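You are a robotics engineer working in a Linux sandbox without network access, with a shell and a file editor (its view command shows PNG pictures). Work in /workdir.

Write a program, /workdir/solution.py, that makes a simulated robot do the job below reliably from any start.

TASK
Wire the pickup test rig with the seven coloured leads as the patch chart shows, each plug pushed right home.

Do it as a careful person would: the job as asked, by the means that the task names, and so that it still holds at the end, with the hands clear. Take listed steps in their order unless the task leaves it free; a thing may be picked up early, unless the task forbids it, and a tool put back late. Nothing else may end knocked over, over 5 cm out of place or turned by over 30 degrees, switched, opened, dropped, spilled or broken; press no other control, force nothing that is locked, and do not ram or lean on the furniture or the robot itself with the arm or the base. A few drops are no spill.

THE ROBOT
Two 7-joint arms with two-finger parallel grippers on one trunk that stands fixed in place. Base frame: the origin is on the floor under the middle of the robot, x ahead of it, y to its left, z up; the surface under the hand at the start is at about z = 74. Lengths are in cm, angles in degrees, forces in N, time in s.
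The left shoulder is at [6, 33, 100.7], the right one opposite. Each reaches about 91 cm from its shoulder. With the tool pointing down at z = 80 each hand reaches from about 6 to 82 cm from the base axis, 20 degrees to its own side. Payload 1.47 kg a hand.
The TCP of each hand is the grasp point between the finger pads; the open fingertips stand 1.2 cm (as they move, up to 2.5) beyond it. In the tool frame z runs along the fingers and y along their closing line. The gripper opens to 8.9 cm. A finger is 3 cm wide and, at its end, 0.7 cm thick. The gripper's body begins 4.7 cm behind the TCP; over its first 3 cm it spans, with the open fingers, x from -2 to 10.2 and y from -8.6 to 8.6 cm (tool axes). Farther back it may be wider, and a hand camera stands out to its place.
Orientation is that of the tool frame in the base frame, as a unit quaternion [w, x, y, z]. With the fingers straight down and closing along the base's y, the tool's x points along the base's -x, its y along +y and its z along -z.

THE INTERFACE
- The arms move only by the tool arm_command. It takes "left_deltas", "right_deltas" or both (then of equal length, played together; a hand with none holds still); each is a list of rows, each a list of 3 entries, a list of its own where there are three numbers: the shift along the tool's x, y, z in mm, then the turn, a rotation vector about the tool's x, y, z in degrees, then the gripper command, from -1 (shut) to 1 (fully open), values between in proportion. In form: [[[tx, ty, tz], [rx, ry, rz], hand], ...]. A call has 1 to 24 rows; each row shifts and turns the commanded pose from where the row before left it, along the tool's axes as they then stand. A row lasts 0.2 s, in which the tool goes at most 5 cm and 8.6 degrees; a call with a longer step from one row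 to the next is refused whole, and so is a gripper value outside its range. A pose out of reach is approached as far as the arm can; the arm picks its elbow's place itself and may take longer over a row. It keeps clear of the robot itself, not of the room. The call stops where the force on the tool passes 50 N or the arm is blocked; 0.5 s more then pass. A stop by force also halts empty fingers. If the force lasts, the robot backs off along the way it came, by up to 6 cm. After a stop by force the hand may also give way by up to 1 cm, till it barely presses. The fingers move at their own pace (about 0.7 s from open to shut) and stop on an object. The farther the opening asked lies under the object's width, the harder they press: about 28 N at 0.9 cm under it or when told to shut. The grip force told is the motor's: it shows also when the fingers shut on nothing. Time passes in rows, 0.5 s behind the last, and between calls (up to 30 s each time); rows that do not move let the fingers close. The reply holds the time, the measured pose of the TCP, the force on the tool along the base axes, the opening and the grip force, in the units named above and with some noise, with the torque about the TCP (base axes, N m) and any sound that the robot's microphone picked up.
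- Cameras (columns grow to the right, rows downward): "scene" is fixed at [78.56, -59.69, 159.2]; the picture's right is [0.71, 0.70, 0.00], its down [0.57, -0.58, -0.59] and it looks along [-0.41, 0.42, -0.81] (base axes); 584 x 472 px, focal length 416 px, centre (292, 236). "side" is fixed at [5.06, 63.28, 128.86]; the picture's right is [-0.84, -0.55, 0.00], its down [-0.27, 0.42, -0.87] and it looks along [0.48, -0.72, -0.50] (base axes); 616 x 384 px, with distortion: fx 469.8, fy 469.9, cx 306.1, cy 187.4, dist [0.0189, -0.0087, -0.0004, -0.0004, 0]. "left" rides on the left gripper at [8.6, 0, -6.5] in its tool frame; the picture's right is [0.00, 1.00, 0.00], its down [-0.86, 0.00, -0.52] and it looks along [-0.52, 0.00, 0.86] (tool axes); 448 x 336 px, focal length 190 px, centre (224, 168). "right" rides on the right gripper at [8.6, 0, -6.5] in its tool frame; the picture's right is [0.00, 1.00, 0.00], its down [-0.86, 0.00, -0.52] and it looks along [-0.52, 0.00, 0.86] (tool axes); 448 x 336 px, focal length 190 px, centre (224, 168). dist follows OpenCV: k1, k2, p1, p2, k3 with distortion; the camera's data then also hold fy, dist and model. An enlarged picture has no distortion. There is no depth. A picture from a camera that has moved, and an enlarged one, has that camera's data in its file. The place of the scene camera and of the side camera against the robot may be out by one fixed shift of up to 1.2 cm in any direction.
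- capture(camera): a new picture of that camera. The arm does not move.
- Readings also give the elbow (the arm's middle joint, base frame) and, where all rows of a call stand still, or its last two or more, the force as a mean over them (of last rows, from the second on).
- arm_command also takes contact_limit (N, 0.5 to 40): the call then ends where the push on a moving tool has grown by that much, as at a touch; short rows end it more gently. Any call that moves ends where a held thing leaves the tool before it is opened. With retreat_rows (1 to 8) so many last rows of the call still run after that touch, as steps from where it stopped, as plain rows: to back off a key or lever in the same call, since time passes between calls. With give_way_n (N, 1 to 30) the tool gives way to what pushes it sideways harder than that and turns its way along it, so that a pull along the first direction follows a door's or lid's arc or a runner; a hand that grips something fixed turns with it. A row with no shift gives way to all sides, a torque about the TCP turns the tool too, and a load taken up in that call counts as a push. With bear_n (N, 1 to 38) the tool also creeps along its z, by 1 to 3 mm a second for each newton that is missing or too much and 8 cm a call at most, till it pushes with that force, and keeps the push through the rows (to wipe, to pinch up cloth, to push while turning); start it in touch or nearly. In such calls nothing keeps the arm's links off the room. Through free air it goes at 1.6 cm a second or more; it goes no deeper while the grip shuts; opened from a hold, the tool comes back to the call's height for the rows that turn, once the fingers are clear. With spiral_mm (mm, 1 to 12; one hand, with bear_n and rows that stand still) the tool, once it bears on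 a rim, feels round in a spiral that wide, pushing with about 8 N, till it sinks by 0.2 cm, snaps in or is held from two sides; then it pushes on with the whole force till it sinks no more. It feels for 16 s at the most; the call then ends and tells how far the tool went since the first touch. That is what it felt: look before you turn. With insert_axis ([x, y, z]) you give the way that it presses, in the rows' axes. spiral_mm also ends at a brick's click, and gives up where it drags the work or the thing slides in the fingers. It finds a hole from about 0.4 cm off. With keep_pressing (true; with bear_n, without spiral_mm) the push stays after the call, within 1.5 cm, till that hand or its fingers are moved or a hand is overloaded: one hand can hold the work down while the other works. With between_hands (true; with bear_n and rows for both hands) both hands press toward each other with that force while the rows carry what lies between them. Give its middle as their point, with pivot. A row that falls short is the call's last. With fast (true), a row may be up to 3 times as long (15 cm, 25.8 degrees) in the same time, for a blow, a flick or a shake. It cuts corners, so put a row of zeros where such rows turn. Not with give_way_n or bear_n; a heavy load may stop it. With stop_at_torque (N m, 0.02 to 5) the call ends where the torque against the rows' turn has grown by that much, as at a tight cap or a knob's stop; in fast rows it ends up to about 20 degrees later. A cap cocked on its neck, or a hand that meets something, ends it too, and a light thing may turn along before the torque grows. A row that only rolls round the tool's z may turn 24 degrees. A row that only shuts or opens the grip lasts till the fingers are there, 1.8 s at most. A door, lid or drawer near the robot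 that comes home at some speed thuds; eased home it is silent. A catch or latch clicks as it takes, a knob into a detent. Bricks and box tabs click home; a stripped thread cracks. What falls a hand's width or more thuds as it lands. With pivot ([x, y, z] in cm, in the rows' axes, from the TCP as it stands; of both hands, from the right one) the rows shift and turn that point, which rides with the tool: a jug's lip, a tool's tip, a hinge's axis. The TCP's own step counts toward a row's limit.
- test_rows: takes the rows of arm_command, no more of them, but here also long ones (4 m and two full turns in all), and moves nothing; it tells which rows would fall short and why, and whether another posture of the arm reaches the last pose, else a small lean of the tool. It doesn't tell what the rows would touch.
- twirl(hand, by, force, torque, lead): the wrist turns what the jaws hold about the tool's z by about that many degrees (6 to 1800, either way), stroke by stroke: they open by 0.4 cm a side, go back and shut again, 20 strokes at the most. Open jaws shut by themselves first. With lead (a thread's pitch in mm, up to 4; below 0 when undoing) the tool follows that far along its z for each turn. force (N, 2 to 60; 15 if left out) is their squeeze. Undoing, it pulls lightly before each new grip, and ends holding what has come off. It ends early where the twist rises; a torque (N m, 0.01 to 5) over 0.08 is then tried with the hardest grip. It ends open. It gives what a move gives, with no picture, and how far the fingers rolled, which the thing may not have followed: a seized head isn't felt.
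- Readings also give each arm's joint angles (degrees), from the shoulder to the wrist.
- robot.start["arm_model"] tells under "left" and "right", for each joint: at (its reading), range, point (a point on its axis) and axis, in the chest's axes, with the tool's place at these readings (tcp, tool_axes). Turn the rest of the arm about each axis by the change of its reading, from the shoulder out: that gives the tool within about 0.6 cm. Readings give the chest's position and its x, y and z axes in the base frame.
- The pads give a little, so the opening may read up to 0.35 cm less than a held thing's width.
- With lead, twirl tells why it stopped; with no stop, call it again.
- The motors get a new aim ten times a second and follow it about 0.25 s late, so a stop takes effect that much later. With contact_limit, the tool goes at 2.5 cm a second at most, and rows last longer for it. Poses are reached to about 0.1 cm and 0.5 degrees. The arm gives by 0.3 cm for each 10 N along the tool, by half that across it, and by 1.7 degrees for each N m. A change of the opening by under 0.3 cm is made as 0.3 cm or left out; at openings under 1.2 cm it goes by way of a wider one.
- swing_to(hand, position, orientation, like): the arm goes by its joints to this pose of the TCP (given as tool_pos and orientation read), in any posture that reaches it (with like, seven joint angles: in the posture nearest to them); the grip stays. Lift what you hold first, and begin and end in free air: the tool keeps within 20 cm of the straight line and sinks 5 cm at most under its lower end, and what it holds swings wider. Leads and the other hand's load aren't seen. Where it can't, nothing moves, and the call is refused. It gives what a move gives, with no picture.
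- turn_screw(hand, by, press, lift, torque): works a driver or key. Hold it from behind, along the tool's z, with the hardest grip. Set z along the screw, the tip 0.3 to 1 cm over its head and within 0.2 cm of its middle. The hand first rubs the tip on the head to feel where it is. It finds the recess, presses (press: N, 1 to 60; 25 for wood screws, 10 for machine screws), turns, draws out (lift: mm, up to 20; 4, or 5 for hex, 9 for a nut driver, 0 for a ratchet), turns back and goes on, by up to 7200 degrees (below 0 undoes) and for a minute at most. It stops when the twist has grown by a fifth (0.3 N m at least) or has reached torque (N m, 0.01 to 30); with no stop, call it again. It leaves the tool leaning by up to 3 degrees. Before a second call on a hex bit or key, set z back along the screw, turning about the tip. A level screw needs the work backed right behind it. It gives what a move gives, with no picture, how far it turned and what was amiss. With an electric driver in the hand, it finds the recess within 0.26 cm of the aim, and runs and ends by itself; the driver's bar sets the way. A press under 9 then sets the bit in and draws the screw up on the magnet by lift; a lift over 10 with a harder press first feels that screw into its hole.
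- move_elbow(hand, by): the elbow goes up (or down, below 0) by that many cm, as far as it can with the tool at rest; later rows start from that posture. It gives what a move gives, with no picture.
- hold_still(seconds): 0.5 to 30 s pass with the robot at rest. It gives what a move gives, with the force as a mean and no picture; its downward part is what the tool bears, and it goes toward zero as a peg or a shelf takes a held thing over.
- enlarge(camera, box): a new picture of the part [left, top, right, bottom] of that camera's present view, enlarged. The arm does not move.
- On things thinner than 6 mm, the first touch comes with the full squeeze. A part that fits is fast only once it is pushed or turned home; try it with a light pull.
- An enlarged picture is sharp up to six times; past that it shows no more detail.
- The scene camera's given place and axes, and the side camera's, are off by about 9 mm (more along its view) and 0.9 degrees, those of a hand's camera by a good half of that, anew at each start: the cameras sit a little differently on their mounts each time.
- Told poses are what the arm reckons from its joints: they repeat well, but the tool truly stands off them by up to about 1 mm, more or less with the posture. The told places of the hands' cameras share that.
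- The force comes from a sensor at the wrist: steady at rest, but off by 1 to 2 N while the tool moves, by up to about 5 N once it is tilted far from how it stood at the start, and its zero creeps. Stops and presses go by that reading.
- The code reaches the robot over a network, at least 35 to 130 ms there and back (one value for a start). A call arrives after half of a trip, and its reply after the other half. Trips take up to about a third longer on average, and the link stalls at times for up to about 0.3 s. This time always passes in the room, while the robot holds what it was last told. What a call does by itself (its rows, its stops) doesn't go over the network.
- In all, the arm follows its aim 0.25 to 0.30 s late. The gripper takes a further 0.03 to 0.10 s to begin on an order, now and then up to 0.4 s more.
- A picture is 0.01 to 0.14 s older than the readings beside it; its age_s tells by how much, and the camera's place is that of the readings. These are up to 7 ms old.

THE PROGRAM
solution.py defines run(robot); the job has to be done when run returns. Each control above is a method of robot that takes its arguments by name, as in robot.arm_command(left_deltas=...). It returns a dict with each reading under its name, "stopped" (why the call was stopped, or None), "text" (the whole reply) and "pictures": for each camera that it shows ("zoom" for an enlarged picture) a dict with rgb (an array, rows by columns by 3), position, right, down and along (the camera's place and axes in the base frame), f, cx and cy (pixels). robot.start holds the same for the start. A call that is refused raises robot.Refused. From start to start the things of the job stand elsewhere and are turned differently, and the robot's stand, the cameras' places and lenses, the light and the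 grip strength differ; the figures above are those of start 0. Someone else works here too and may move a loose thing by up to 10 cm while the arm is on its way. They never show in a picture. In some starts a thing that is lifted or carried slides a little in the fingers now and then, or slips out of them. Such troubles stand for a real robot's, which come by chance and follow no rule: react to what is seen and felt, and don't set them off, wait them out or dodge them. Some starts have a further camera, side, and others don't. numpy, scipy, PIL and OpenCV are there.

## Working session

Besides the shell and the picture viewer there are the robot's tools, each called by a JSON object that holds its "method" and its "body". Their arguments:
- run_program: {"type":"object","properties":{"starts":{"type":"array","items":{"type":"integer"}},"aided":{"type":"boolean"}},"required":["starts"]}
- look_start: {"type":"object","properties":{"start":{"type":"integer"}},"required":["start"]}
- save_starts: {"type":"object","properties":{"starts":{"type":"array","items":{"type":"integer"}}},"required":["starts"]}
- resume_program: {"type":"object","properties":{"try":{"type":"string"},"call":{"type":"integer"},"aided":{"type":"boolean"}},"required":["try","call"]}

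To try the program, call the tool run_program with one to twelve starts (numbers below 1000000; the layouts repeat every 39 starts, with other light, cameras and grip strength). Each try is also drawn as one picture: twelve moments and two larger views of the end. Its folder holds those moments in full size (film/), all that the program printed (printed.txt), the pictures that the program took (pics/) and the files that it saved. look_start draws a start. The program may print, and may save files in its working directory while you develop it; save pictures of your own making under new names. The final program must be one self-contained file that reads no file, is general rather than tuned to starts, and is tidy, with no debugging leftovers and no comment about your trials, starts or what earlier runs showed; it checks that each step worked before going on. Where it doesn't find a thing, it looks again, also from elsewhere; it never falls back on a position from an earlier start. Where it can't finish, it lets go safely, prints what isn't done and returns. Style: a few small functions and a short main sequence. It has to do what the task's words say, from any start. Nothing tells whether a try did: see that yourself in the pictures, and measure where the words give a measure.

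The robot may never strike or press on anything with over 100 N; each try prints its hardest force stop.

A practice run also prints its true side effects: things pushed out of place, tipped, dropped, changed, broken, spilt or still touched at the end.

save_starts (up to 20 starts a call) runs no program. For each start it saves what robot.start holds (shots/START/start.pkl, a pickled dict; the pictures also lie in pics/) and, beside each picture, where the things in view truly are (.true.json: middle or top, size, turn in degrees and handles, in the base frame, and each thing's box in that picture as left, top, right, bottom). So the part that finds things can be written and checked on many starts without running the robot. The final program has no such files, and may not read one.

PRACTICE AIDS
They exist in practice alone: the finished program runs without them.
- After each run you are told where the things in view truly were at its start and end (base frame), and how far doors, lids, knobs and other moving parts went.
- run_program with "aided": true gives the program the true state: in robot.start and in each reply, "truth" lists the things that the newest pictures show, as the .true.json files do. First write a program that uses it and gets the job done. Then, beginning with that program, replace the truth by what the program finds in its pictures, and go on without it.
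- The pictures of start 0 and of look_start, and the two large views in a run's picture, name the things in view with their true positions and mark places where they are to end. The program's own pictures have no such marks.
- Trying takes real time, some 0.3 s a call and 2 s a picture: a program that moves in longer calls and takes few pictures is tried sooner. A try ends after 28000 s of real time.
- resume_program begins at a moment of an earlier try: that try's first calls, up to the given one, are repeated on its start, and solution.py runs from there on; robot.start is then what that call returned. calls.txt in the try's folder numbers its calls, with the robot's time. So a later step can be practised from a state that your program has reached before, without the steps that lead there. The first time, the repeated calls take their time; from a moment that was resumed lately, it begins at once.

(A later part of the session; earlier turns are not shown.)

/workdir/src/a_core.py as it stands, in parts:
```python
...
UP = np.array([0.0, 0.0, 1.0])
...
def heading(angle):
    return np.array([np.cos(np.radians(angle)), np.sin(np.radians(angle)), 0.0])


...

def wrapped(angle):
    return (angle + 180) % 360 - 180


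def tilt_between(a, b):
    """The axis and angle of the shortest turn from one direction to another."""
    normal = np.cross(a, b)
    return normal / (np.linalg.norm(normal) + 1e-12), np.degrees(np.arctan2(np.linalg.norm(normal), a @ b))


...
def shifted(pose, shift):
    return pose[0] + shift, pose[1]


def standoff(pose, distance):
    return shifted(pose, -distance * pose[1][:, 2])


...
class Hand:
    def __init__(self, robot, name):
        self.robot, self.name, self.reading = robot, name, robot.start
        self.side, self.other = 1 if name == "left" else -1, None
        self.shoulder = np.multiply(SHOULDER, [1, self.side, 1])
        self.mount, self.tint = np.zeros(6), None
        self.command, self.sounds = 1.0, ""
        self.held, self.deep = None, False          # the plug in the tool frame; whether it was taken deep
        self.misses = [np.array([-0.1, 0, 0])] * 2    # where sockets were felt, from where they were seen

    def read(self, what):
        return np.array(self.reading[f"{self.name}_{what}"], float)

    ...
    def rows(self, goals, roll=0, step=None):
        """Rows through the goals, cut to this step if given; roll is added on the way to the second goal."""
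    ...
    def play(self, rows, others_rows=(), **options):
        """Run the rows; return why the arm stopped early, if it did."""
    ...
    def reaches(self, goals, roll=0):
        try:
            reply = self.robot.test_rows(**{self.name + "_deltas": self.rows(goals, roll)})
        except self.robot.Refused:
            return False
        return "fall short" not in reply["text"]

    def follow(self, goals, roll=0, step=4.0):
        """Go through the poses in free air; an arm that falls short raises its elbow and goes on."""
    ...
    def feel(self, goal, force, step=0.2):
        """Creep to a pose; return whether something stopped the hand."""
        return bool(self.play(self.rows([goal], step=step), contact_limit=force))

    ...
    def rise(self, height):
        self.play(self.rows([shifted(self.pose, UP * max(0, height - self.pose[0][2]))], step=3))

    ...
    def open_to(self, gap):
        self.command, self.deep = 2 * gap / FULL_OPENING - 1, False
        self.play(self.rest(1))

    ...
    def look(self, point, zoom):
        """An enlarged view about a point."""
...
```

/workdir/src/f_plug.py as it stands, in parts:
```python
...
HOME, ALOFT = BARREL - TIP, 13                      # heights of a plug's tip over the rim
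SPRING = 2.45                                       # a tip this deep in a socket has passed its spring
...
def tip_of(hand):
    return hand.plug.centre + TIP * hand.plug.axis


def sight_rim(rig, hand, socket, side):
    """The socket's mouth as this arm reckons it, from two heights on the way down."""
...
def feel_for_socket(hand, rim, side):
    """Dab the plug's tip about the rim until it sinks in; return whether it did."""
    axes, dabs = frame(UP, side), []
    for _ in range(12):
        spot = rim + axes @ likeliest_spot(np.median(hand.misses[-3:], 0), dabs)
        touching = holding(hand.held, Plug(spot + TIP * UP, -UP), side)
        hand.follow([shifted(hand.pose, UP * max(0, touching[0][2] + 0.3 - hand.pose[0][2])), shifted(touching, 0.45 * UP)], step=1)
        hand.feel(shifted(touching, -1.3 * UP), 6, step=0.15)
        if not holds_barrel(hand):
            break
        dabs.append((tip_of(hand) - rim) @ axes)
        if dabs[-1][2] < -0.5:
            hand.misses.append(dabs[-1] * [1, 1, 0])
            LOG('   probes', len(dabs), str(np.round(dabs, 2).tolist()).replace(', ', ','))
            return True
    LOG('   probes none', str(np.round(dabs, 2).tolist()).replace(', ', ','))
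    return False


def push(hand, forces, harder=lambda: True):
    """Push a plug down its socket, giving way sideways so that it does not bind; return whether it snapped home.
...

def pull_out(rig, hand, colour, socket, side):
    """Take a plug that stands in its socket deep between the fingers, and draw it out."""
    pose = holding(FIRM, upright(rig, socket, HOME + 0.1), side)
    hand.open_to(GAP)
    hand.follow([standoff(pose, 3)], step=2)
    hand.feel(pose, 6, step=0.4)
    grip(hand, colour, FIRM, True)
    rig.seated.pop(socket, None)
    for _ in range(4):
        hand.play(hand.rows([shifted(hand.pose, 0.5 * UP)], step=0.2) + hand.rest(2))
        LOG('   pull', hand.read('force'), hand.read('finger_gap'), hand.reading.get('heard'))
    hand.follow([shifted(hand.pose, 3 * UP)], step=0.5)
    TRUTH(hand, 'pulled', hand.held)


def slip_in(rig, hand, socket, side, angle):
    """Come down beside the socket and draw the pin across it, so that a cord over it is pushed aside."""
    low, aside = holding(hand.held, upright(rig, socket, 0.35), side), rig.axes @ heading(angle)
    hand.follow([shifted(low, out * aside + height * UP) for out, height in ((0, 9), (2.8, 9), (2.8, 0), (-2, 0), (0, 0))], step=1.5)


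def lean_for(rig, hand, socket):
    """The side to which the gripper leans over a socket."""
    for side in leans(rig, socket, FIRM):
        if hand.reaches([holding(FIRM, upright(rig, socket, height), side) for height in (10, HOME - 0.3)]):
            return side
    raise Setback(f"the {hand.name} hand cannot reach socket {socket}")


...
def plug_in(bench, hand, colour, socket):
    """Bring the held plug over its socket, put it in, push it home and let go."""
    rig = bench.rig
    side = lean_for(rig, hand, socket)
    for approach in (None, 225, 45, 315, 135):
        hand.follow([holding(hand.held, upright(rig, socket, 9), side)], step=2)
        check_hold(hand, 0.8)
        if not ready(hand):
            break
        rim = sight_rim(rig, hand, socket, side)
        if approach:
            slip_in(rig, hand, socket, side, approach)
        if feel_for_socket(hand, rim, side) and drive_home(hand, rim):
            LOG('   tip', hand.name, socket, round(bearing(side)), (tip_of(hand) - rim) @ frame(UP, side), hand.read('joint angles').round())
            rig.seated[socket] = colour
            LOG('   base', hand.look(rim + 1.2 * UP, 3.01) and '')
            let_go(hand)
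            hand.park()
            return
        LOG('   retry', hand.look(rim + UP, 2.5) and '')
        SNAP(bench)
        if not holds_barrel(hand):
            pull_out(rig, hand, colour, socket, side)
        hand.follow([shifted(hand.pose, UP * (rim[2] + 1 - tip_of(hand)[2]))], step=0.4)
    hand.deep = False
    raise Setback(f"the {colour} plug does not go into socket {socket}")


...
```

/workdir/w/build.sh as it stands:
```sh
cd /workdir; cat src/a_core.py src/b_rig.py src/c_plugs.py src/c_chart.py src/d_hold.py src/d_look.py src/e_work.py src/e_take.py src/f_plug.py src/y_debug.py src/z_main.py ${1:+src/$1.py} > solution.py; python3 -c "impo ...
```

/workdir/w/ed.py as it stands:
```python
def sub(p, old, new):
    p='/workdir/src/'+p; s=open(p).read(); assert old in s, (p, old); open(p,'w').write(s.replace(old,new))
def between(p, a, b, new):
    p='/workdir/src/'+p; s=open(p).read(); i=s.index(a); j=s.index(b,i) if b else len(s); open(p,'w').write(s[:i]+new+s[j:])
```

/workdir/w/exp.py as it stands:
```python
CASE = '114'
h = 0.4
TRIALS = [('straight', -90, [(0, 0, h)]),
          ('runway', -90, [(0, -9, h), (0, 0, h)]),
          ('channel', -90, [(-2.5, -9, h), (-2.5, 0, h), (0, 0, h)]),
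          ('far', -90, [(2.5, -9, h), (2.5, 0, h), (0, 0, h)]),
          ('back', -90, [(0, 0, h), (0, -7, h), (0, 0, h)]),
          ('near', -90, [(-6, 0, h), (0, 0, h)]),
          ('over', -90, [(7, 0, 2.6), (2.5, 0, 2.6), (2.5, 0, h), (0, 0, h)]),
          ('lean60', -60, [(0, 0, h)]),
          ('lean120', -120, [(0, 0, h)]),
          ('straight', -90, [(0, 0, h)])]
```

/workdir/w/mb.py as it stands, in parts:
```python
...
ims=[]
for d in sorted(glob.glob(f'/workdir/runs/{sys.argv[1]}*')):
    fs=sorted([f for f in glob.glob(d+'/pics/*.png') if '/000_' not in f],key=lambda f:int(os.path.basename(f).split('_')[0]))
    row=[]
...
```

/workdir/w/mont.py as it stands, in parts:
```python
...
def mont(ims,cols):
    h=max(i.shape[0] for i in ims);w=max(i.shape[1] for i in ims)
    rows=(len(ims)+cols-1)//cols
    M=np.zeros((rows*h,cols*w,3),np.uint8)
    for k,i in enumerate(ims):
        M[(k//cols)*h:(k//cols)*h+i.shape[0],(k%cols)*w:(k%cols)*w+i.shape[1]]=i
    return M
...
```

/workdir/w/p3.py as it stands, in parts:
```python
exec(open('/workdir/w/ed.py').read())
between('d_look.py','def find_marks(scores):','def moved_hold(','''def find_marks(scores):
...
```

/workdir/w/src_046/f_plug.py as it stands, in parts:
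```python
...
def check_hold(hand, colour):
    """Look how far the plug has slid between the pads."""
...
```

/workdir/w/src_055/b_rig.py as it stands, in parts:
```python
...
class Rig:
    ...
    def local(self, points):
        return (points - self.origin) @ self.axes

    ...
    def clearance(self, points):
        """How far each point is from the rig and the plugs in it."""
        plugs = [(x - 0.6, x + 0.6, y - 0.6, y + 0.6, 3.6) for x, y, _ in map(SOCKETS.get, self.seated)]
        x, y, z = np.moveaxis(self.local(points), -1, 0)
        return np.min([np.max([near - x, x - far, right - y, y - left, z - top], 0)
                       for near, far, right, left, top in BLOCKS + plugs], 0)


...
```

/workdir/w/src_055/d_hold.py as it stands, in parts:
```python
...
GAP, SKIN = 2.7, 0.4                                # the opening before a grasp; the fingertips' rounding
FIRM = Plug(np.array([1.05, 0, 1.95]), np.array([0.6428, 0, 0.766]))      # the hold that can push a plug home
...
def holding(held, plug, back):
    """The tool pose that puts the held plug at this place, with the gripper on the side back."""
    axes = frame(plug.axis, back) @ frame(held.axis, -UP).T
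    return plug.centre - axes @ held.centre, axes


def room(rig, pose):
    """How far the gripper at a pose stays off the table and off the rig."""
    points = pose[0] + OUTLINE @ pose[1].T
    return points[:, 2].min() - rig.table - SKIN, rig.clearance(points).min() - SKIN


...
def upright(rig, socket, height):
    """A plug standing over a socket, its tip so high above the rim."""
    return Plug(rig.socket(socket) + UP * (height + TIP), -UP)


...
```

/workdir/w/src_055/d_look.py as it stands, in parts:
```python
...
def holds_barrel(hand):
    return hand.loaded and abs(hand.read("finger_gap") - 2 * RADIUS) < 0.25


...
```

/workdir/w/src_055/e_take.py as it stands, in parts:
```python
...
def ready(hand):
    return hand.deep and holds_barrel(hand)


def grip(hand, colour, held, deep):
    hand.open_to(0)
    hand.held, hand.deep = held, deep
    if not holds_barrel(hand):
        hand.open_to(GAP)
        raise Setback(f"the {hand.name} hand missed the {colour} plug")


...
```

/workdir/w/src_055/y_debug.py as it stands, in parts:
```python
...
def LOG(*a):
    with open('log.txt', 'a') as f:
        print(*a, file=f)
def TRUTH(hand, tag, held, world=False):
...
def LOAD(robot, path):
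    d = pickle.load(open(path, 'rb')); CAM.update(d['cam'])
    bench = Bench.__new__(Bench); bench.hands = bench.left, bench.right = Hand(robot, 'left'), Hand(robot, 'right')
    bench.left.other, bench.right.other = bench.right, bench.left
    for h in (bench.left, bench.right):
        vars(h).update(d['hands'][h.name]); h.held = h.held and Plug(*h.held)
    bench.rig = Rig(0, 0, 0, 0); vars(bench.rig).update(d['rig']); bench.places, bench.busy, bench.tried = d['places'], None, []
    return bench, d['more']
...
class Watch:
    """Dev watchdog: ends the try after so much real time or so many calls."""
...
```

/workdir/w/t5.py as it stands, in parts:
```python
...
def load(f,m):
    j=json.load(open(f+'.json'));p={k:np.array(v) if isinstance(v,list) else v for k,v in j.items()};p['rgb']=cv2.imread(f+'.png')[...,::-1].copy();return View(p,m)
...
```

View /workdir/w/m.png

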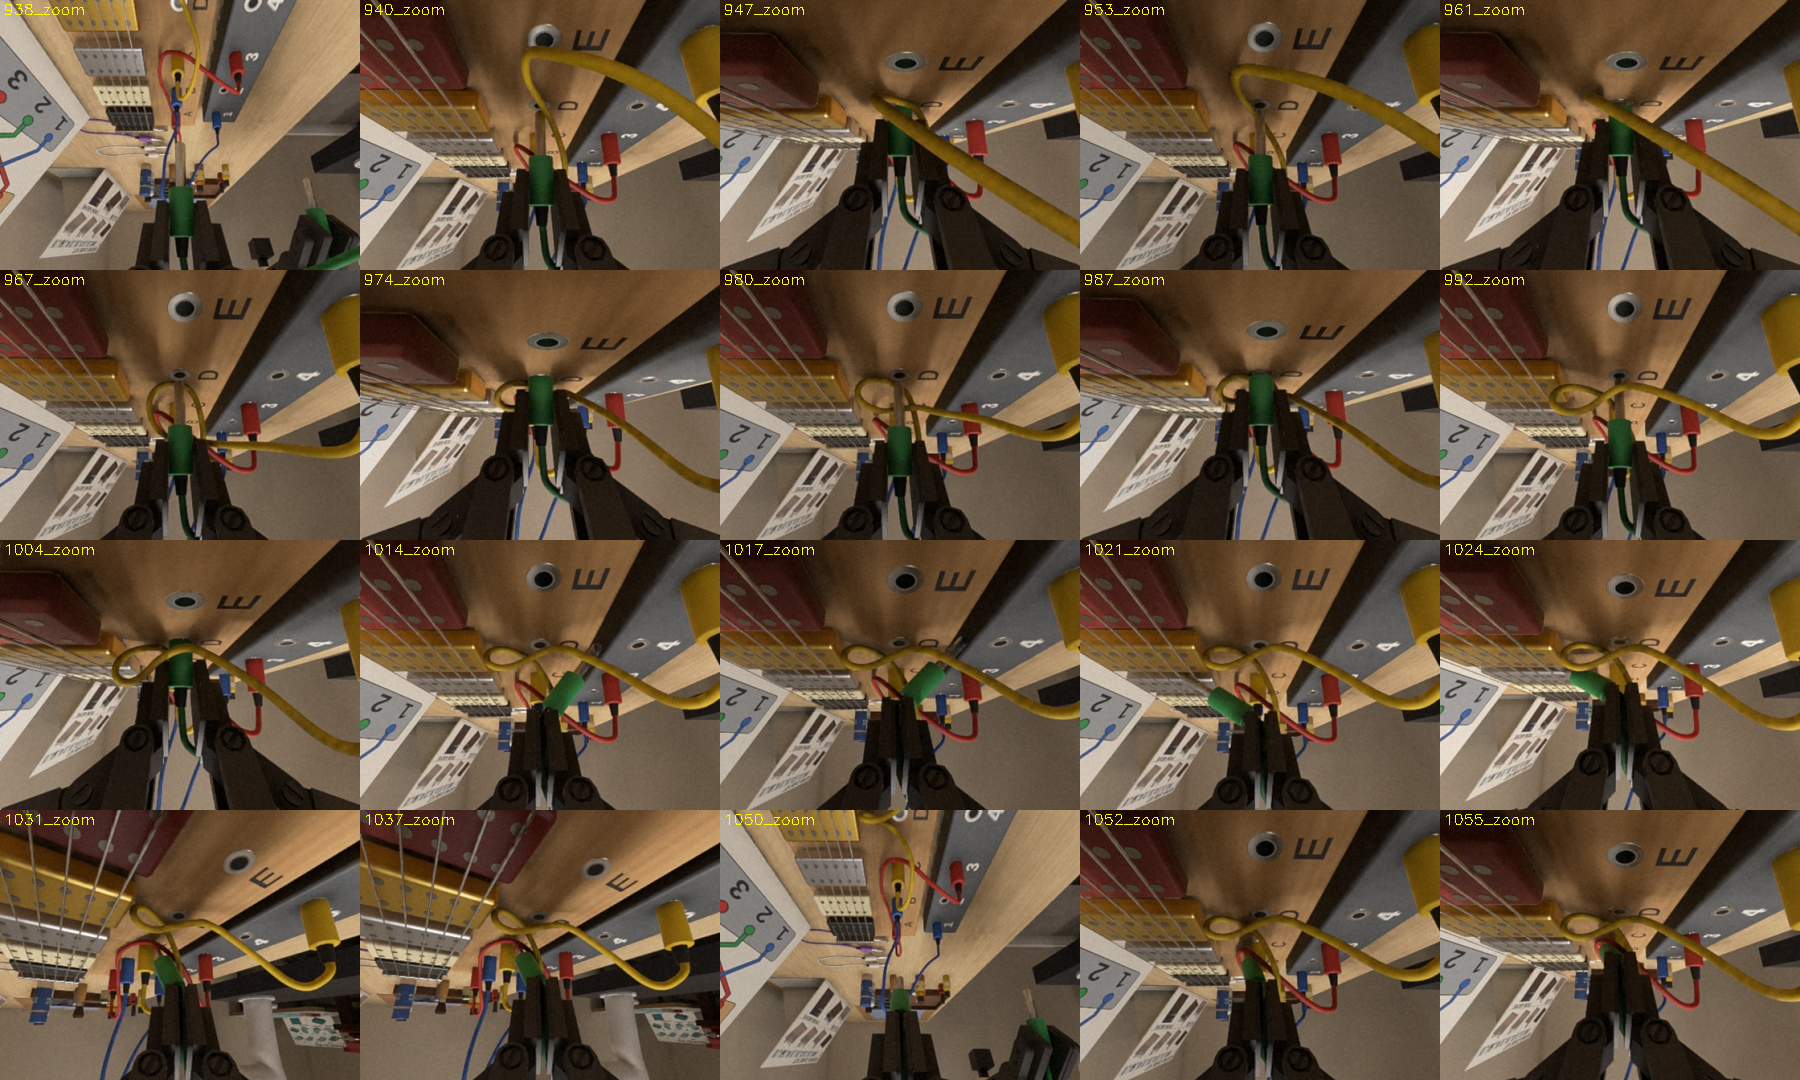

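```bash
cd /workdir; python3 - <<'E'
exec(open('/workdir/w/ed.py').read())
between('a_core.py','def wrapped(angle):','def tilt_between','')
sub('a_core.py','''        self.misses = [np.array([-0.1, 0, 0])] * 2    # where sockets were felt, from where they were seen
''','''        self.misses = [np.array([-0.1, 0, 0])] * 2  # where sockets were felt, from where they were seen
        self.sweeps = 0                             # how many ways round a socket it has considered
''')
between('f_plug.py','def pull_out(','def lean_for(','''def draw_out(hand, distance):
    """Draw the held plug up out of its socket, giving way sideways so that it does not bind."""
    hand.play(hand.rows([shifted(hand.pose, distance * UP)], step=0.2), give_way_n=1.5)
    LOG('   drawn', hand.read('force'), hand.read('finger_gap'), hand.reading.get('heard'), hand.reading['stopped'])


def pull_out(rig, hand, colour, socket, side):
    """Take a plug that stands in its socket deep between the fingers, and draw it out."""
    pose = holding(FIRM, upright(rig, socket, HOME + 0.1), side)
    hand.open_to(GAP)
    hand.follow([standoff(pose, 3)], step=2)
    hand.feel(pose, 6, step=0.4)
    grip(hand, colour, FIRM, True)
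    rig.seated.pop(socket, None)
    draw_out(hand, 1.5 - HOME)
    TRUTH(hand, 'pulled', hand.held)


def sweep_in(rig, hand, socket, side):
    """Push a cord off the socket: come down well away and go low round one side of it, by a new way each time."""
    low = holding(hand.held, upright(rig, socket, 0.5), side)
    for hand.sweeps in range(hand.sweeps + 1, hand.sweeps + 30):
        out, aside = (rig.axes @ heading(137.5 * hand.sweeps + angle) for angle in (0, 90 * (-1) ** hand.sweeps))
        corners = [7 * out + 2.5 * aside, 2.5 * aside, 0 * aside]
        shifts = np.vstack([np.linspace(a, b, 12) for a, b in zip(corners, corners[1:])])
        way = [shifted(low, shift) for shift in (ALOFT * UP, ALOFT * UP + corners[0], *corners)]
        if (rig.clearance(rig.socket(socket) + 0.5 * UP + shifts).min() > 0.45 and hand.reaches(way)
                and min(room(rig, shifted(low, shift))[1] for shift in shifts) > -0.1):
            LOG('   sweep', rig.local(rig.origin + corners[0]), rig.local(rig.origin + corners[1]))
            hand.follow(way[:2], step=2)
            if hand.play(hand.rows(way[2:], step=0.5), contact_limit=6):
                LOG('   sweep stopped', hand.read('force'), rig.local(hand.pose[0] - low[0] + rig.origin))
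                hand.follow([shifted(hand.pose, UP * (way[0][0] - hand.pose[0])[2]), way[0], low], step=1.5)
            return


''')
sub('f_plug.py','    for approach in (None, 225, 45, 315, 135):\n','    for again in range(6):\n')
sub('f_plug.py','''        if approach:
            slip_in(rig, hand, socket, side, approach)''','''        if again:
            sweep_in(rig, hand, socket, side)''')
sub('f_plug.py','''        if not holds_barrel(hand):
            pull_out(rig, hand, colour, socket, side)
        hand.follow([shifted(hand.pose, UP * (rim[2] + 1 - tip_of(hand)[2]))], step=0.4)
''','''        if holds_barrel(hand):
            draw_out(hand, rim[2] + 1.5 - tip_of(hand)[2])
        else:
            pull_out(rig, hand, colour, socket, side)
''')
E
cat > src/z_r4.py <<'E'


CASES = {'114': ('/workdir/runs/055_start114/state_869.5.pkl', 'D', 'right'),
         '66': ('/workdir/runs/050_start66/state_1078.7.pkl', 'E', 'right'),
         '64': ('/workdir/runs/046_start64/state_748.4.pkl', 'D', 'right'),
         '79': ('/workdir/runs/055_start79/state_1446.3.pkl', '4', 'left')}
exec(open('/workdir/w/exp.py').read())

def run(robot):
    robot = Watch(robot, 1500, 900)
    path, socket, name = CASES[CASE]
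    bench, _ = LOAD(robot, path)
    rig, hand = bench.rig, getattr(bench, name)
    for h in (bench.hands if name == 'right' else [hand]):
        h.command, h.held, h.deep = -1, FIRM, True
    if name == 'left':
        rig.seated['F'] = 'orange'
    side = lean_for(rig, hand, socket)
    for again in range(N):
        try:
            hand.follow([holding(hand.held, upright(rig, socket, 9), side)], step=2)
            check_hold(hand, 0.8)
            if not ready(hand):
                LOG('NOT READY')
                break
            rim = sight_rim(rig, hand, socket, side)
            if again >= FIRST:
                sweep_in(rig, hand, socket, side)
            ok = feel_for_socket(hand, rim, side) and push(hand, (15, 19, 23), lambda: 0.8 < rim[2] - tip_of(hand)[2] < SPRING)
            LOG('TRIAL', again, ok, round(rim[2] - tip_of(hand)[2], 2))
            hand.look(rim + 2 * UP, 1.31)
            draw_out(hand, rim[2] + 1.5 - tip_of(hand)[2])
        except Setback as s:
            LOG('TRIAL', s)
            hand.rise(hand.pose[0][2] + 5)
E
echo "CASE, N, FIRST = '114', 10, 0" > w/exp.py; sh w/build.sh z_r4
cat > w/mf.py <<'E'
# montage of the pictures with a given zoom: mf.py RUN zoom cols width
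import sys,glob,os,json
sys.path.insert(0,'/workdir/w')
from mont import *
ims=[];W=int(sys.argv[4])
for d in sorted(glob.glob(f'/workdir/runs/{sys.argv[1]}*')):
    for f in sorted([f for f in glob.glob(d+'/pics/*.png') if '/000_' not in f],key=lambda f:int(os.path.basename(f).split('_')[0])):
        if abs(json.load(open(f[:-3]+'json')).get('f',0)/190-float(sys.argv[2]))<0.004:
            im=cv2.imread(f);im=cv2.resize(im,(W,int(im.shape[0]*W/im.shape[1])),interpolation=cv2.INTER_AREA)
            cv2.putText(im,d.split('start')[1]+':'+os.path.basename(f).split('_')[0],(3,14),0,0.5,(0,255,255),1);ims.append(im)
cv2.imwrite('/workdir/w/m.png',mont(ims,int(sys.argv[3])));print(len(ims))
E
```

```text
(no output)
```

{"method": "resume_program", "body": {"try": "055_start114", "call": 864}}

```text
start 114: the program ran to its end; ended at 1871 s after 206 calls; force stops 0; side effects: tr green lead a is still touched; tr green lead b is still touched; picture: runs/057_start114/film.png
truly, at the start (base frame, cm): green patch lead middle [39.7, 21.9, 74.2]; green plug middle [46.5, 29.2, 74.7], turned -56.0 degrees; green plug middle [48.8, 25.8, 74.7], turned -56.0 degrees; red patch lead middle [48.1, 18.9, 74.3]; red plug middle [57.5, 22.3, 74.7], turned -82.0 degrees; red plug middle [58.0, 18.1, 74.7], turned -82.0 degrees; white patch lead middle [78.5, 29.3, 74.3]; white plug middle [68.6, 30.2, 74.7], turned 97.0 degrees; white plug middle [69.1, 26.0, 74.7], turned 97.0 degrees; purple patch lead middle [78.9, 18.3, 74.3]; purple plug middle [69.7, 22.1, 74.7], turned 80.0 degrees; purple plug middle [68.9, 18.0, 74.7], turned 80.0 degrees; blue patch lead middle [41.7, -31.8, 74.3]; blue plug middle [51.7, -31.7, 74.7], turned -101.0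 degrees; blue plug middle [50.8, -35.8, 74.7], turned -101.0 degrees; orange patch lead middle [52.4, -47.7, 74.3]
truly, at the end (base frame, cm): green patch lead middle [56.0, -5.3, 92.6]; green plug middle [52.0, 0.6, 94.3], turned 31.0 degrees; green plug middle [64.2, -6.3, 82.3], turned -138.0 degrees; red patch lead middle [63.7, 0.9, 80.5]; red plug middle [58.0, -1.2, 78.1], turned 20.0 degrees; red plug middle [64.2, 8.8, 78.1], turned -169.0 degrees; white patch lead middle [78.5, 29.3, 74.3]; white plug middle [68.6, 30.2, 74.7], turned 97.0 degrees; white plug middle [69.1, 26.0, 74.7], turned 97.0 degrees; purple patch lead middle [78.9, 18.3, 74.3]; purple plug middle [69.7, 22.1, 74.7], turned 80.0 degrees; purple plug middle [68.9, 18.0, 74.7], turned 80.0 degrees; blue patch lead middle [63.0, 6.1, 87.2]; blue plug middle [64.2, 3.8, 78.1], turned 167.0 degrees; blue plug middle [58.0, 8.8, 78.1], turned 43.0 degrees; orange patch lead middle [52.4, -47.7, 74.3]
```

```bash
cd /workdir; grep -v "marks\|ring\|last\|push" runs/057_start114/log.txt | cut -c1-130; python3 w/mf.py 057 1.31 5 330
```

```text
   hold right [-0.12 -0.02  0.03  0.11]
   sweep [-6.46 -3.68  0.  ] [ 0.43 -2.46  0.  ]
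   probes 1 [[-0.04,-0.0,-1.14]]
TRIAL 0 True 3.06
   drawn [-1.2  0.5 -1. ] 1.4 pop None
   hold right [-0.1   0.14 -0.01  0.12]
   sweep [-4.23  6.11  0.  ] [-2.41 -0.65  0.  ]
   probes 1 [[-0.11,0.05,-1.15]]
TRIAL 1 False 2.53
   drawn [-1.1  0.4 -1.3] 1.4 None None
   hold right [-0.06  0.08 -0.02 -0.  ]
   sweep [-4.81 -5.67  0.  ] [ 1.25 -2.17  0.  ]
   probes 1 [[-0.09,-0.0,-0.95]]
TRIAL 2 False 2.74
   drawn [-1.3  0.7 -1.4] 1.4 None None
   hold right [-0.12  0.07 -0.01  0.04]
   sweep [-3.39 -6.61  0.  ] [-2.48  0.33  0.  ]
   probes 1 [[-0.01,0.05,-0.87]]
TRIAL 3 True 2.96
   drawn [-1.3  0.4 -1.4] 1.4 pop None
   hold right [-0.13  0.06  0.01  0.1 ]
   sweep [-6.88  2.8   0.  ] [0.11 2.5  0.  ]
   probes 3 [[-0.0,0.05,0.01],[-0.21,0.07,0.12],[0.16,-0.01,-0.97]]
TRIAL 4 True 2.9
   drawn [-1.5  0.1 -1.7] 1.4 pop None
   hold right [-0.07  0.14 -0.01  0.12]
   sweep [2.19 7.1  0.  ] [2.5  0.11 0.  ]
   probes 1 [[0.0,-0.0,-1.08]]
TRIAL 5 True 3.02
   drawn [-1.9  0.5 -1.6] 1.4 pop None
   hold right [-0.09  0.07 -0.01  0.04]
   sweep [-2.58 -6.97  0.  ] [ 1.92 -1.61  0.  ]
   probes 1 [[0.05,-0.01,-0.89]]
TRIAL 6 True 2.94
   drawn [-1.7  0.2 -1.6] 1.4 pop None
   hold right [-0.07  0.07 -0.01  0.03]
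   sweep [-7.17  1.97  0.  ] [-1.43 -2.05  0.  ]
   probes 1 [[-0.02,-0.02,-0.95]]
TRIAL 7 True 3.0
   drawn [-1.5  0.1 -1.8] 1.4 pop None
   hold right [-0.09  0.06  0.02  0.13]
   sweep [-0.93 -7.38  0.  ] [-2.44 -0.54  0.  ]
   probes 1 [[0.07,-0.02,-1.01]]
TRIAL 8 True 2.97
   drawn [-1.2  0.1 -1.7] 1.4 pop None
   hold right [-0.08  0.06  0.01  0.1 ]
   sweep [-7.43  0.28  0.  ] [-0.75  2.38  0.  ]
   probes 1 [[0.04,-0.03,-0.97]]
TRIAL 9 True 2.97
   drawn [-1.2 -0.1 -2.1] 1.4 pop None
10
```

View /workdir/w/m.png

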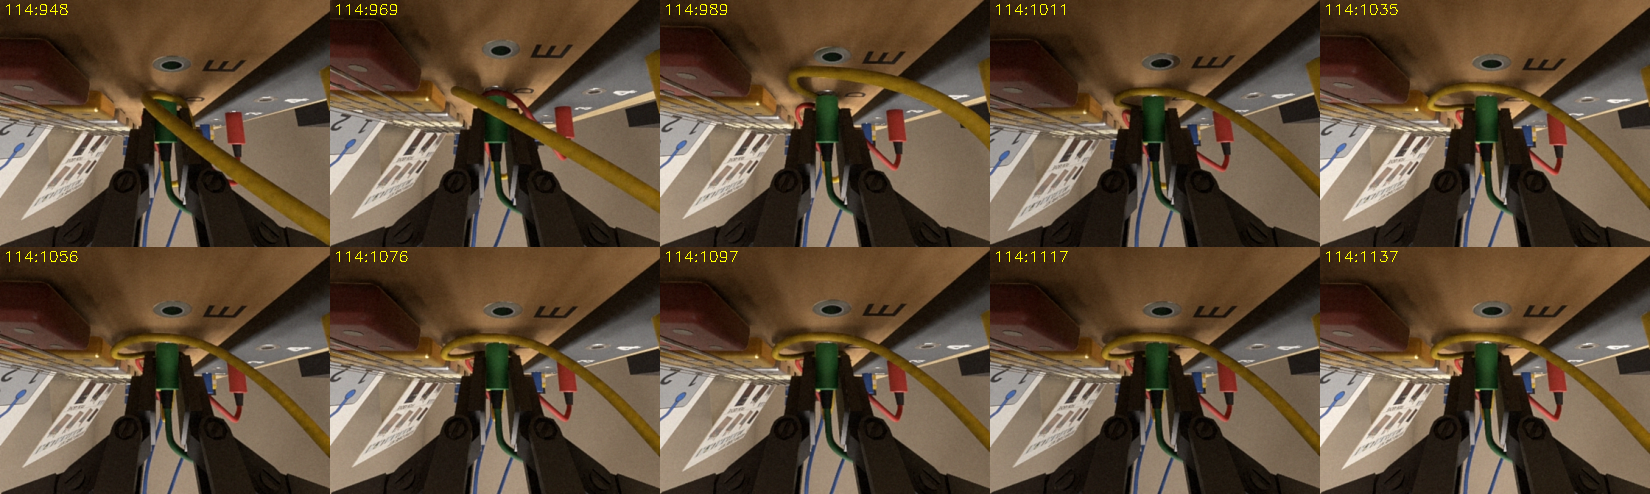

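```bash
cd /workdir; grep "push\|last\|TRIAL" runs/057_start114/log.txt | cut -c1-100
```

```text
   push 15 -0.91 [-2.9 -1.  13.8] 1.4 
   push 19 -1.03 [ 0.1  0.1 14.2] 1.4 snap
   last 17 0.0 [-1.  -0.2 17.4] 1.4 snap
TRIAL 0 True 3.06
   push 15 -0.88 [-3.5 -0.1 14.3] 1.4 
   push 19 -0.47 [-2.7 -0.5 16.4] 1.4 
   last 17 -0.05 [-1.5  0.8 15.9] 1.4 
TRIAL 1 False 2.53
   push 15 -0.85 [-3.6 -1.5 14.3] 1.37 
   push 19 -0.97 [-4.  -1.8 18.9] 1.37 
   last 17 -0.01 [-2.4 -0.1 16. ] 1.37 
TRIAL 2 False 2.74
   push 15 -0.84 [ 1.5 -0.9  5. ] 1.4 
   push 19 -0.64 [4.1 2.4 9.7] 1.4 
   push 23 -0.63 [-1.8 -0.5 23.3] 1.4 snap
   last 17 0.0 [-0.5 -0.1 17.6] 1.4 snap
TRIAL 3 True 2.96
   push 15 -0.87 [-3.5 -0.2 14.2] 1.4 
   push 19 -1.07 [-1.6  0.4 17.1] 1.4 snap
   last 17 -0.01 [-1.9  0.2 17. ] 1.4 snap
TRIAL 4 True 2.9
   push 15 -0.87 [-3.6 -0.3 13.3] 1.4 
   push 19 -1.09 [-4.6 -1.3 19.5] 1.4 snap
   last 17 0.0 [-2.6  0.7 16.9] 1.4 snap
TRIAL 5 True 3.02
   push 15 -0.97 [-1.2 -0.7 11.5] 1.4 
   push 19 -1.1 [-4.1 -1.7 19.9] 1.4 snap
   last 17 0.0 [-2.9 -1.4 18.1] 1.4 snap
TRIAL 6 True 2.94
   push 15 -1.0 [-4.1 -0.4 14.4] 1.4 
   push 19 -1.05 [-2.7 -0.2 18.9] 1.4 snap
   last 17 0.0 [-1.4  0.1 17. ] 1.4 snap
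TRIAL 7 True 3.0
   push 15 -0.9 [-2.8 -1.6 13.2] 1.4 
   push 19 -1.09 [-1.5 -0.4 17.5] 1.4 snap
   last 17 0.0 [-1.2  0.  17.2] 1.4 snap
TRIAL 8 True 2.97
   push 15 -0.94 [-3.5 -1.1 13.6] 1.4 
   push 19 -1.07 [-2.5 -0.6 18. ] 1.4 snap
   last 17 0.0 [-1.6 -0.1 16.3] 1.4 snap
TRIAL 9 True 2.97
```

```bash
cd /workdir; echo "CASE, N, FIRST = '66', 8, 1" > w/exp.py; sh w/build.sh z_r4
```

```text
(no output)
```

{"method": "resume_program", "body": {"try": "050_start66", "call": 835}}

```text
start 66: the program ran to its end; ended at 1671 s after 162 calls; force stops 0; side effects: tr white lead a is still touched; tr white lead b is still touched; picture: runs/058_start66/film.png
truly, at the start (base frame, cm): green patch lead middle [34.4, 24.2, 74.3]; green plug middle [44.2, 22.6, 74.7], turned -112.0 degrees; green plug middle [42.6, 18.7, 74.7], turned -112.0 degrees; red patch lead middle [25.1, 7.8, 74.2]; red plug middle [34.8, 10.0, 74.7], turned -89.0 degrees; red plug middle [34.9, 5.8, 74.7], turned -89.0 degrees; white patch lead middle [66.4, 15.6, 74.3]; white plug middle [57.0, 19.0, 74.7], turned 82.0 degrees; white plug middle [56.4, 14.9, 74.7], turned 82.0 degrees; purple patch lead middle [70.3, 6.7, 74.3]; purple plug middle [61.3, 10.7, 74.7], turned 78.0 degrees; purple plug middle [60.4, 6.6, 74.7], turned 78.0 degrees; blue patch lead middle [24.6, -38.5, 74.2]; blue plug middle [34.0, -35.1, 74.7], turned -82.0 degrees; blue plug middle [34.5, -39.2, 74.7], turned -82.0 degrees; orange patch lead middle [39.9, -53.6, 74.3]
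truly, at the end (base frame, cm): green patch lead middle [49.7, -8.6, 83.1]; green plug middle [49.2, -16.2, 78.1], turned 171.0 degrees; green plug middle [43.0, -6.3, 78.1], turned 37.0 degrees; red patch lead middle [43.5, -3.0, 80.9]; red plug middle [49.2, -1.2, 78.1], turned 171.0 degrees; red plug middle [43.0, -11.2, 78.1], turned 37.0 degrees; white patch lead middle [42.3, -20.3, 94.3]; white plug middle [48.8, -21.3, 82.4], turned -170.0 degrees; white plug middle [36.9, -14.5, 94.1], turned -10.0 degrees; purple patch lead middle [70.3, 6.7, 74.3]; purple plug middle [61.3, 10.7, 74.7], turned 78.0 degrees; purple plug middle [60.4, 6.6, 74.7], turned 78.0 degrees; blue patch lead middle [44.4, -7.5, 81.5]; blue plug middle [43.0, -1.2, 78.1], turned 13.0 degrees; blue plug middle [49.2, -6.3, 78.1], turned -166.0 degrees; orange patch lead middle [39.9, -53.6, 74.3]
```

```bash
cd /workdir; grep -v "marks\|ring\|last\|push\|drawn" runs/058_start66/log.txt | cut -c1-130; echo "CASE, N, FIRST = '79', 8, 1" > w/exp.py
```

```text
   hold right [-0.14  0.05  0.02  0.13]
   probes 1 [[-0.08,0.1,-1.15]]
TRIAL 0 False 2.72
   hold right [-0.09  0.06  0.02  0.14]
   sweep [-6.46 -3.68  0.  ] [ 0.43 -2.46  0.  ]
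   probes 1 [[-0.06,0.1,-1.17]]
TRIAL 1 True 3.07
   hold right [-0.12  0.05  0.02  0.12]
   sweep [-4.23  6.11  0.  ] [-2.41 -0.65  0.  ]
   probes 1 [[-0.08,0.1,-1.11]]
TRIAL 2 True 3.04
   hold right [-0.14  0.07  0.02  0.17]
   sweep [-5.45 -5.05  0.  ] [-2.22  1.15  0.  ]
   probes 1 [[-0.02,0.08,-1.1]]
TRIAL 3 True 2.96
   hold right [-0.12  0.05  0.02  0.12]
   sweep [-5.51  4.99  0.  ] [0.96 2.31 0.  ]
   probes 1 [[-0.07,0.11,-1.19]]
TRIAL 4 True 3.07
   hold right [-0.11  0.11  0.04  0.26]
   sweep [-4.81 -5.67  0.  ] [ 1.25 -2.17  0.  ]
   probes 3 [[0.03,0.07,0.0],[-0.2,0.16,0.16],[0.15,0.1,-0.87]]
TRIAL 5 True 2.82
   hold right [ 0.11 -0.    0.    0.  ]
   sweep [-6.06  4.3   0.  ] [-2.05 -1.43  0.  ]
   probes 1 [[0.05,0.12,-1.0]]
TRIAL 6 True 3.08
   hold right [0.08 0.1  0.03 0.24]
   sweep [-3.39 -6.61  0.  ] [-2.48  0.33  0.  ]
   probes 1 [[0.0,0.14,-1.08]]
TRIAL 7 True 2.98
```

{"method": "resume_program", "body": {"try": "055_start79", "call": 1131}}

```text
start 79: the program ran to its end; ended at 2321 s after 200 calls; force stops 0; side effects: tr orange lead b is still touched; tr orange lead is still touched; picture: runs/059_start79/film.png
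truly, at the start (base frame, cm): green patch lead middle [42.8, 20.2, 74.3]; green plug middle [51.3, 25.4, 74.7], turned -71.0 degrees; green plug middle [52.7, 21.5, 74.7], turned -71.0 degrees; red patch lead middle [40.7, 11.9, 74.3]; red plug middle [50.4, 14.1, 74.7], turned -90.0 degrees; red plug middle [50.5, 9.9, 74.7], turned -90.0 degrees; white patch lead middle [74.0, 27.2, 74.3]; white plug middle [64.1, 27.5, 74.7], turned 100.0 degrees; white plug middle [64.8, 23.4, 74.7], turned 100.0 degrees; purple patch lead middle [82.4, 11.9, 74.3]; purple plug middle [72.7, 13.8, 74.7], turned 91.0 degrees; purple plug middle [72.7, 9.6, 74.7], turned 91.0 degrees; blue patch lead middle [37.3, -37.7, 74.3]; blue plug middle [44.9, -31.2, 74.7], turned -62.0 degrees; blue plug middle [46.9, -34.9, 74.7], turned -62.0 degrees; orange patch lead middle [43.3, -48.8, 74.3]
truly, at the end (base frame, cm): green patch lead middle [51.5, -8.0, 80.4]; green plug middle [53.0, -1.2, 78.1], turned 22.0 degrees; green plug middle [59.2, -11.2, 78.1], turned -165.0 degrees; red patch lead middle [57.3, -5.4, 80.3]; red plug middle [53.0, -6.3, 78.1], turned 19.0 degrees; red plug middle [59.2, 3.7, 78.1], turned -165.0 degrees; white patch lead middle [54.3, -15.1, 81.1]; white plug middle [53.0, -21.2, 78.1], turned 42.0 degrees; white plug middle [59.2, -16.2, 78.1], turned 169.0 degrees; purple patch lead middle [82.4, 11.9, 74.3]; purple plug middle [72.7, 13.8, 74.7], turned 91.0 degrees; purple plug middle [72.7, 9.6, 74.7], turned 91.0 degrees; blue patch lead middle [52.7, -1.8, 81.8]; blue plug middle [53.0, 3.8, 78.1], turned 17.0 degrees; blue plug middle [59.2, -1.2, 78.1], turned -170.0 degrees; orange patch lead middle [60.1, -14.0, 85.0]
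```

```bash
cd /workdir; grep -v "marks\|ring\|last\|push" runs/059_start79/log.txt | cut -c1-130; python3 w/mf.py "05[89]" 1.31 4 400
```

```text
   hold left [0.04 0.29 0.04 0.45]
   probes 5 [[-0.16,0.03,-0.14],[-0.44,-0.07,-0.14],[-0.24,-0.13,-0.14],[-0.36,0.05,-0.12],[0.17,-0.0,-1.06]]
TRIAL 0 False 2.83
   drawn [ 0.  -0.2  0.1] 1.37 None None
   hold left [-0.03  0.23  0.03  0.34]
   sweep [ 3.1  -6.76  0.  ] [2.49 0.22 0.  ]
   probes 4 [[-0.19,0.06,-0.16],[-0.38,-0.11,-0.12],[-0.19,-0.08,-0.14],[0.07,-0.0,-1.23]]
TRIAL 1 False 2.78
   drawn [ 0.2 -0.2  0.3] 1.37 None None
   hold left [-0.03  0.22  0.04  0.38]
   sweep [-6.46 -3.68  0.  ] [ 0.43 -2.46  0.  ]
   probes 1 [[-0.07,-0.03,-1.12]]
TRIAL 2 False 2.72
   drawn [ 0.4 -0.2  0.3] 1.4 None None
   hold left [-0.05  0.23  0.03  0.35]
   sweep [ 4.56 -5.87  0.  ] [-1.34 -2.11  0.  ]
   sweep stopped [ 2.4 -1.2  0.4] [-0.22 -2.95  0.26]
   probes 4 [[-0.0,-0.01,-0.06],[0.3,-0.03,-0.02],[0.17,0.14,-0.04],[-0.29,-0.07,-0.94]]
TRIAL 3 False 2.72
   drawn [ 0.2 -0.5  0.4] 1.37 None None
   hold left [-0.04  0.12 -0.03 -0.  ]
   sweep [-4.23  6.11  0.  ] [-2.41 -0.65  0.  ]
   probes 2 [[-0.23,0.02,0.16],[-0.13,-0.01,-0.63]]
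TRIAL 4 False 2.68
   drawn [ 0.3 -0.1  0.4] 1.37 None None
   hold left [-0.06  0.1   0.01  0.14]
   sweep [-5.45 -5.05  0.  ] [-2.22  1.15  0.  ]
   probes 5 [[-0.3,-0.03,-0.27],[0.03,-0.01,-0.15],[-0.14,-0.27,-0.15],[-0.32,0.1,-0.25],[-0.46,-0.01,-0.99]]
TRIAL 5 False 1.25
   drawn [ 0.3 -0.4  0.4] 1.37 None None
   hold left [-0.08 -0.03 -0.   -0.04]
   sweep [-5.51  4.99  0.  ] [0.96 2.31 0.  ]
   probes 1 [[-0.29,-0.02,-1.0]]
TRIAL 6 False 2.84
   drawn [ 0.4 -0.1  0.5] 1.37 None None
   hold left [-0.07  0.02  0.02  0.11]
   sweep [4.49 5.92 0.  ] [ 2.38 -0.75  0.  ]
   probes 3 [[-0.17,-0.01,-0.23],[-0.4,-0.03,-0.08],[-0.07,0.01,-1.1]]
TRIAL 7 False 2.71
   drawn [0.3 0.  0.3] 1.37 None None
16
```

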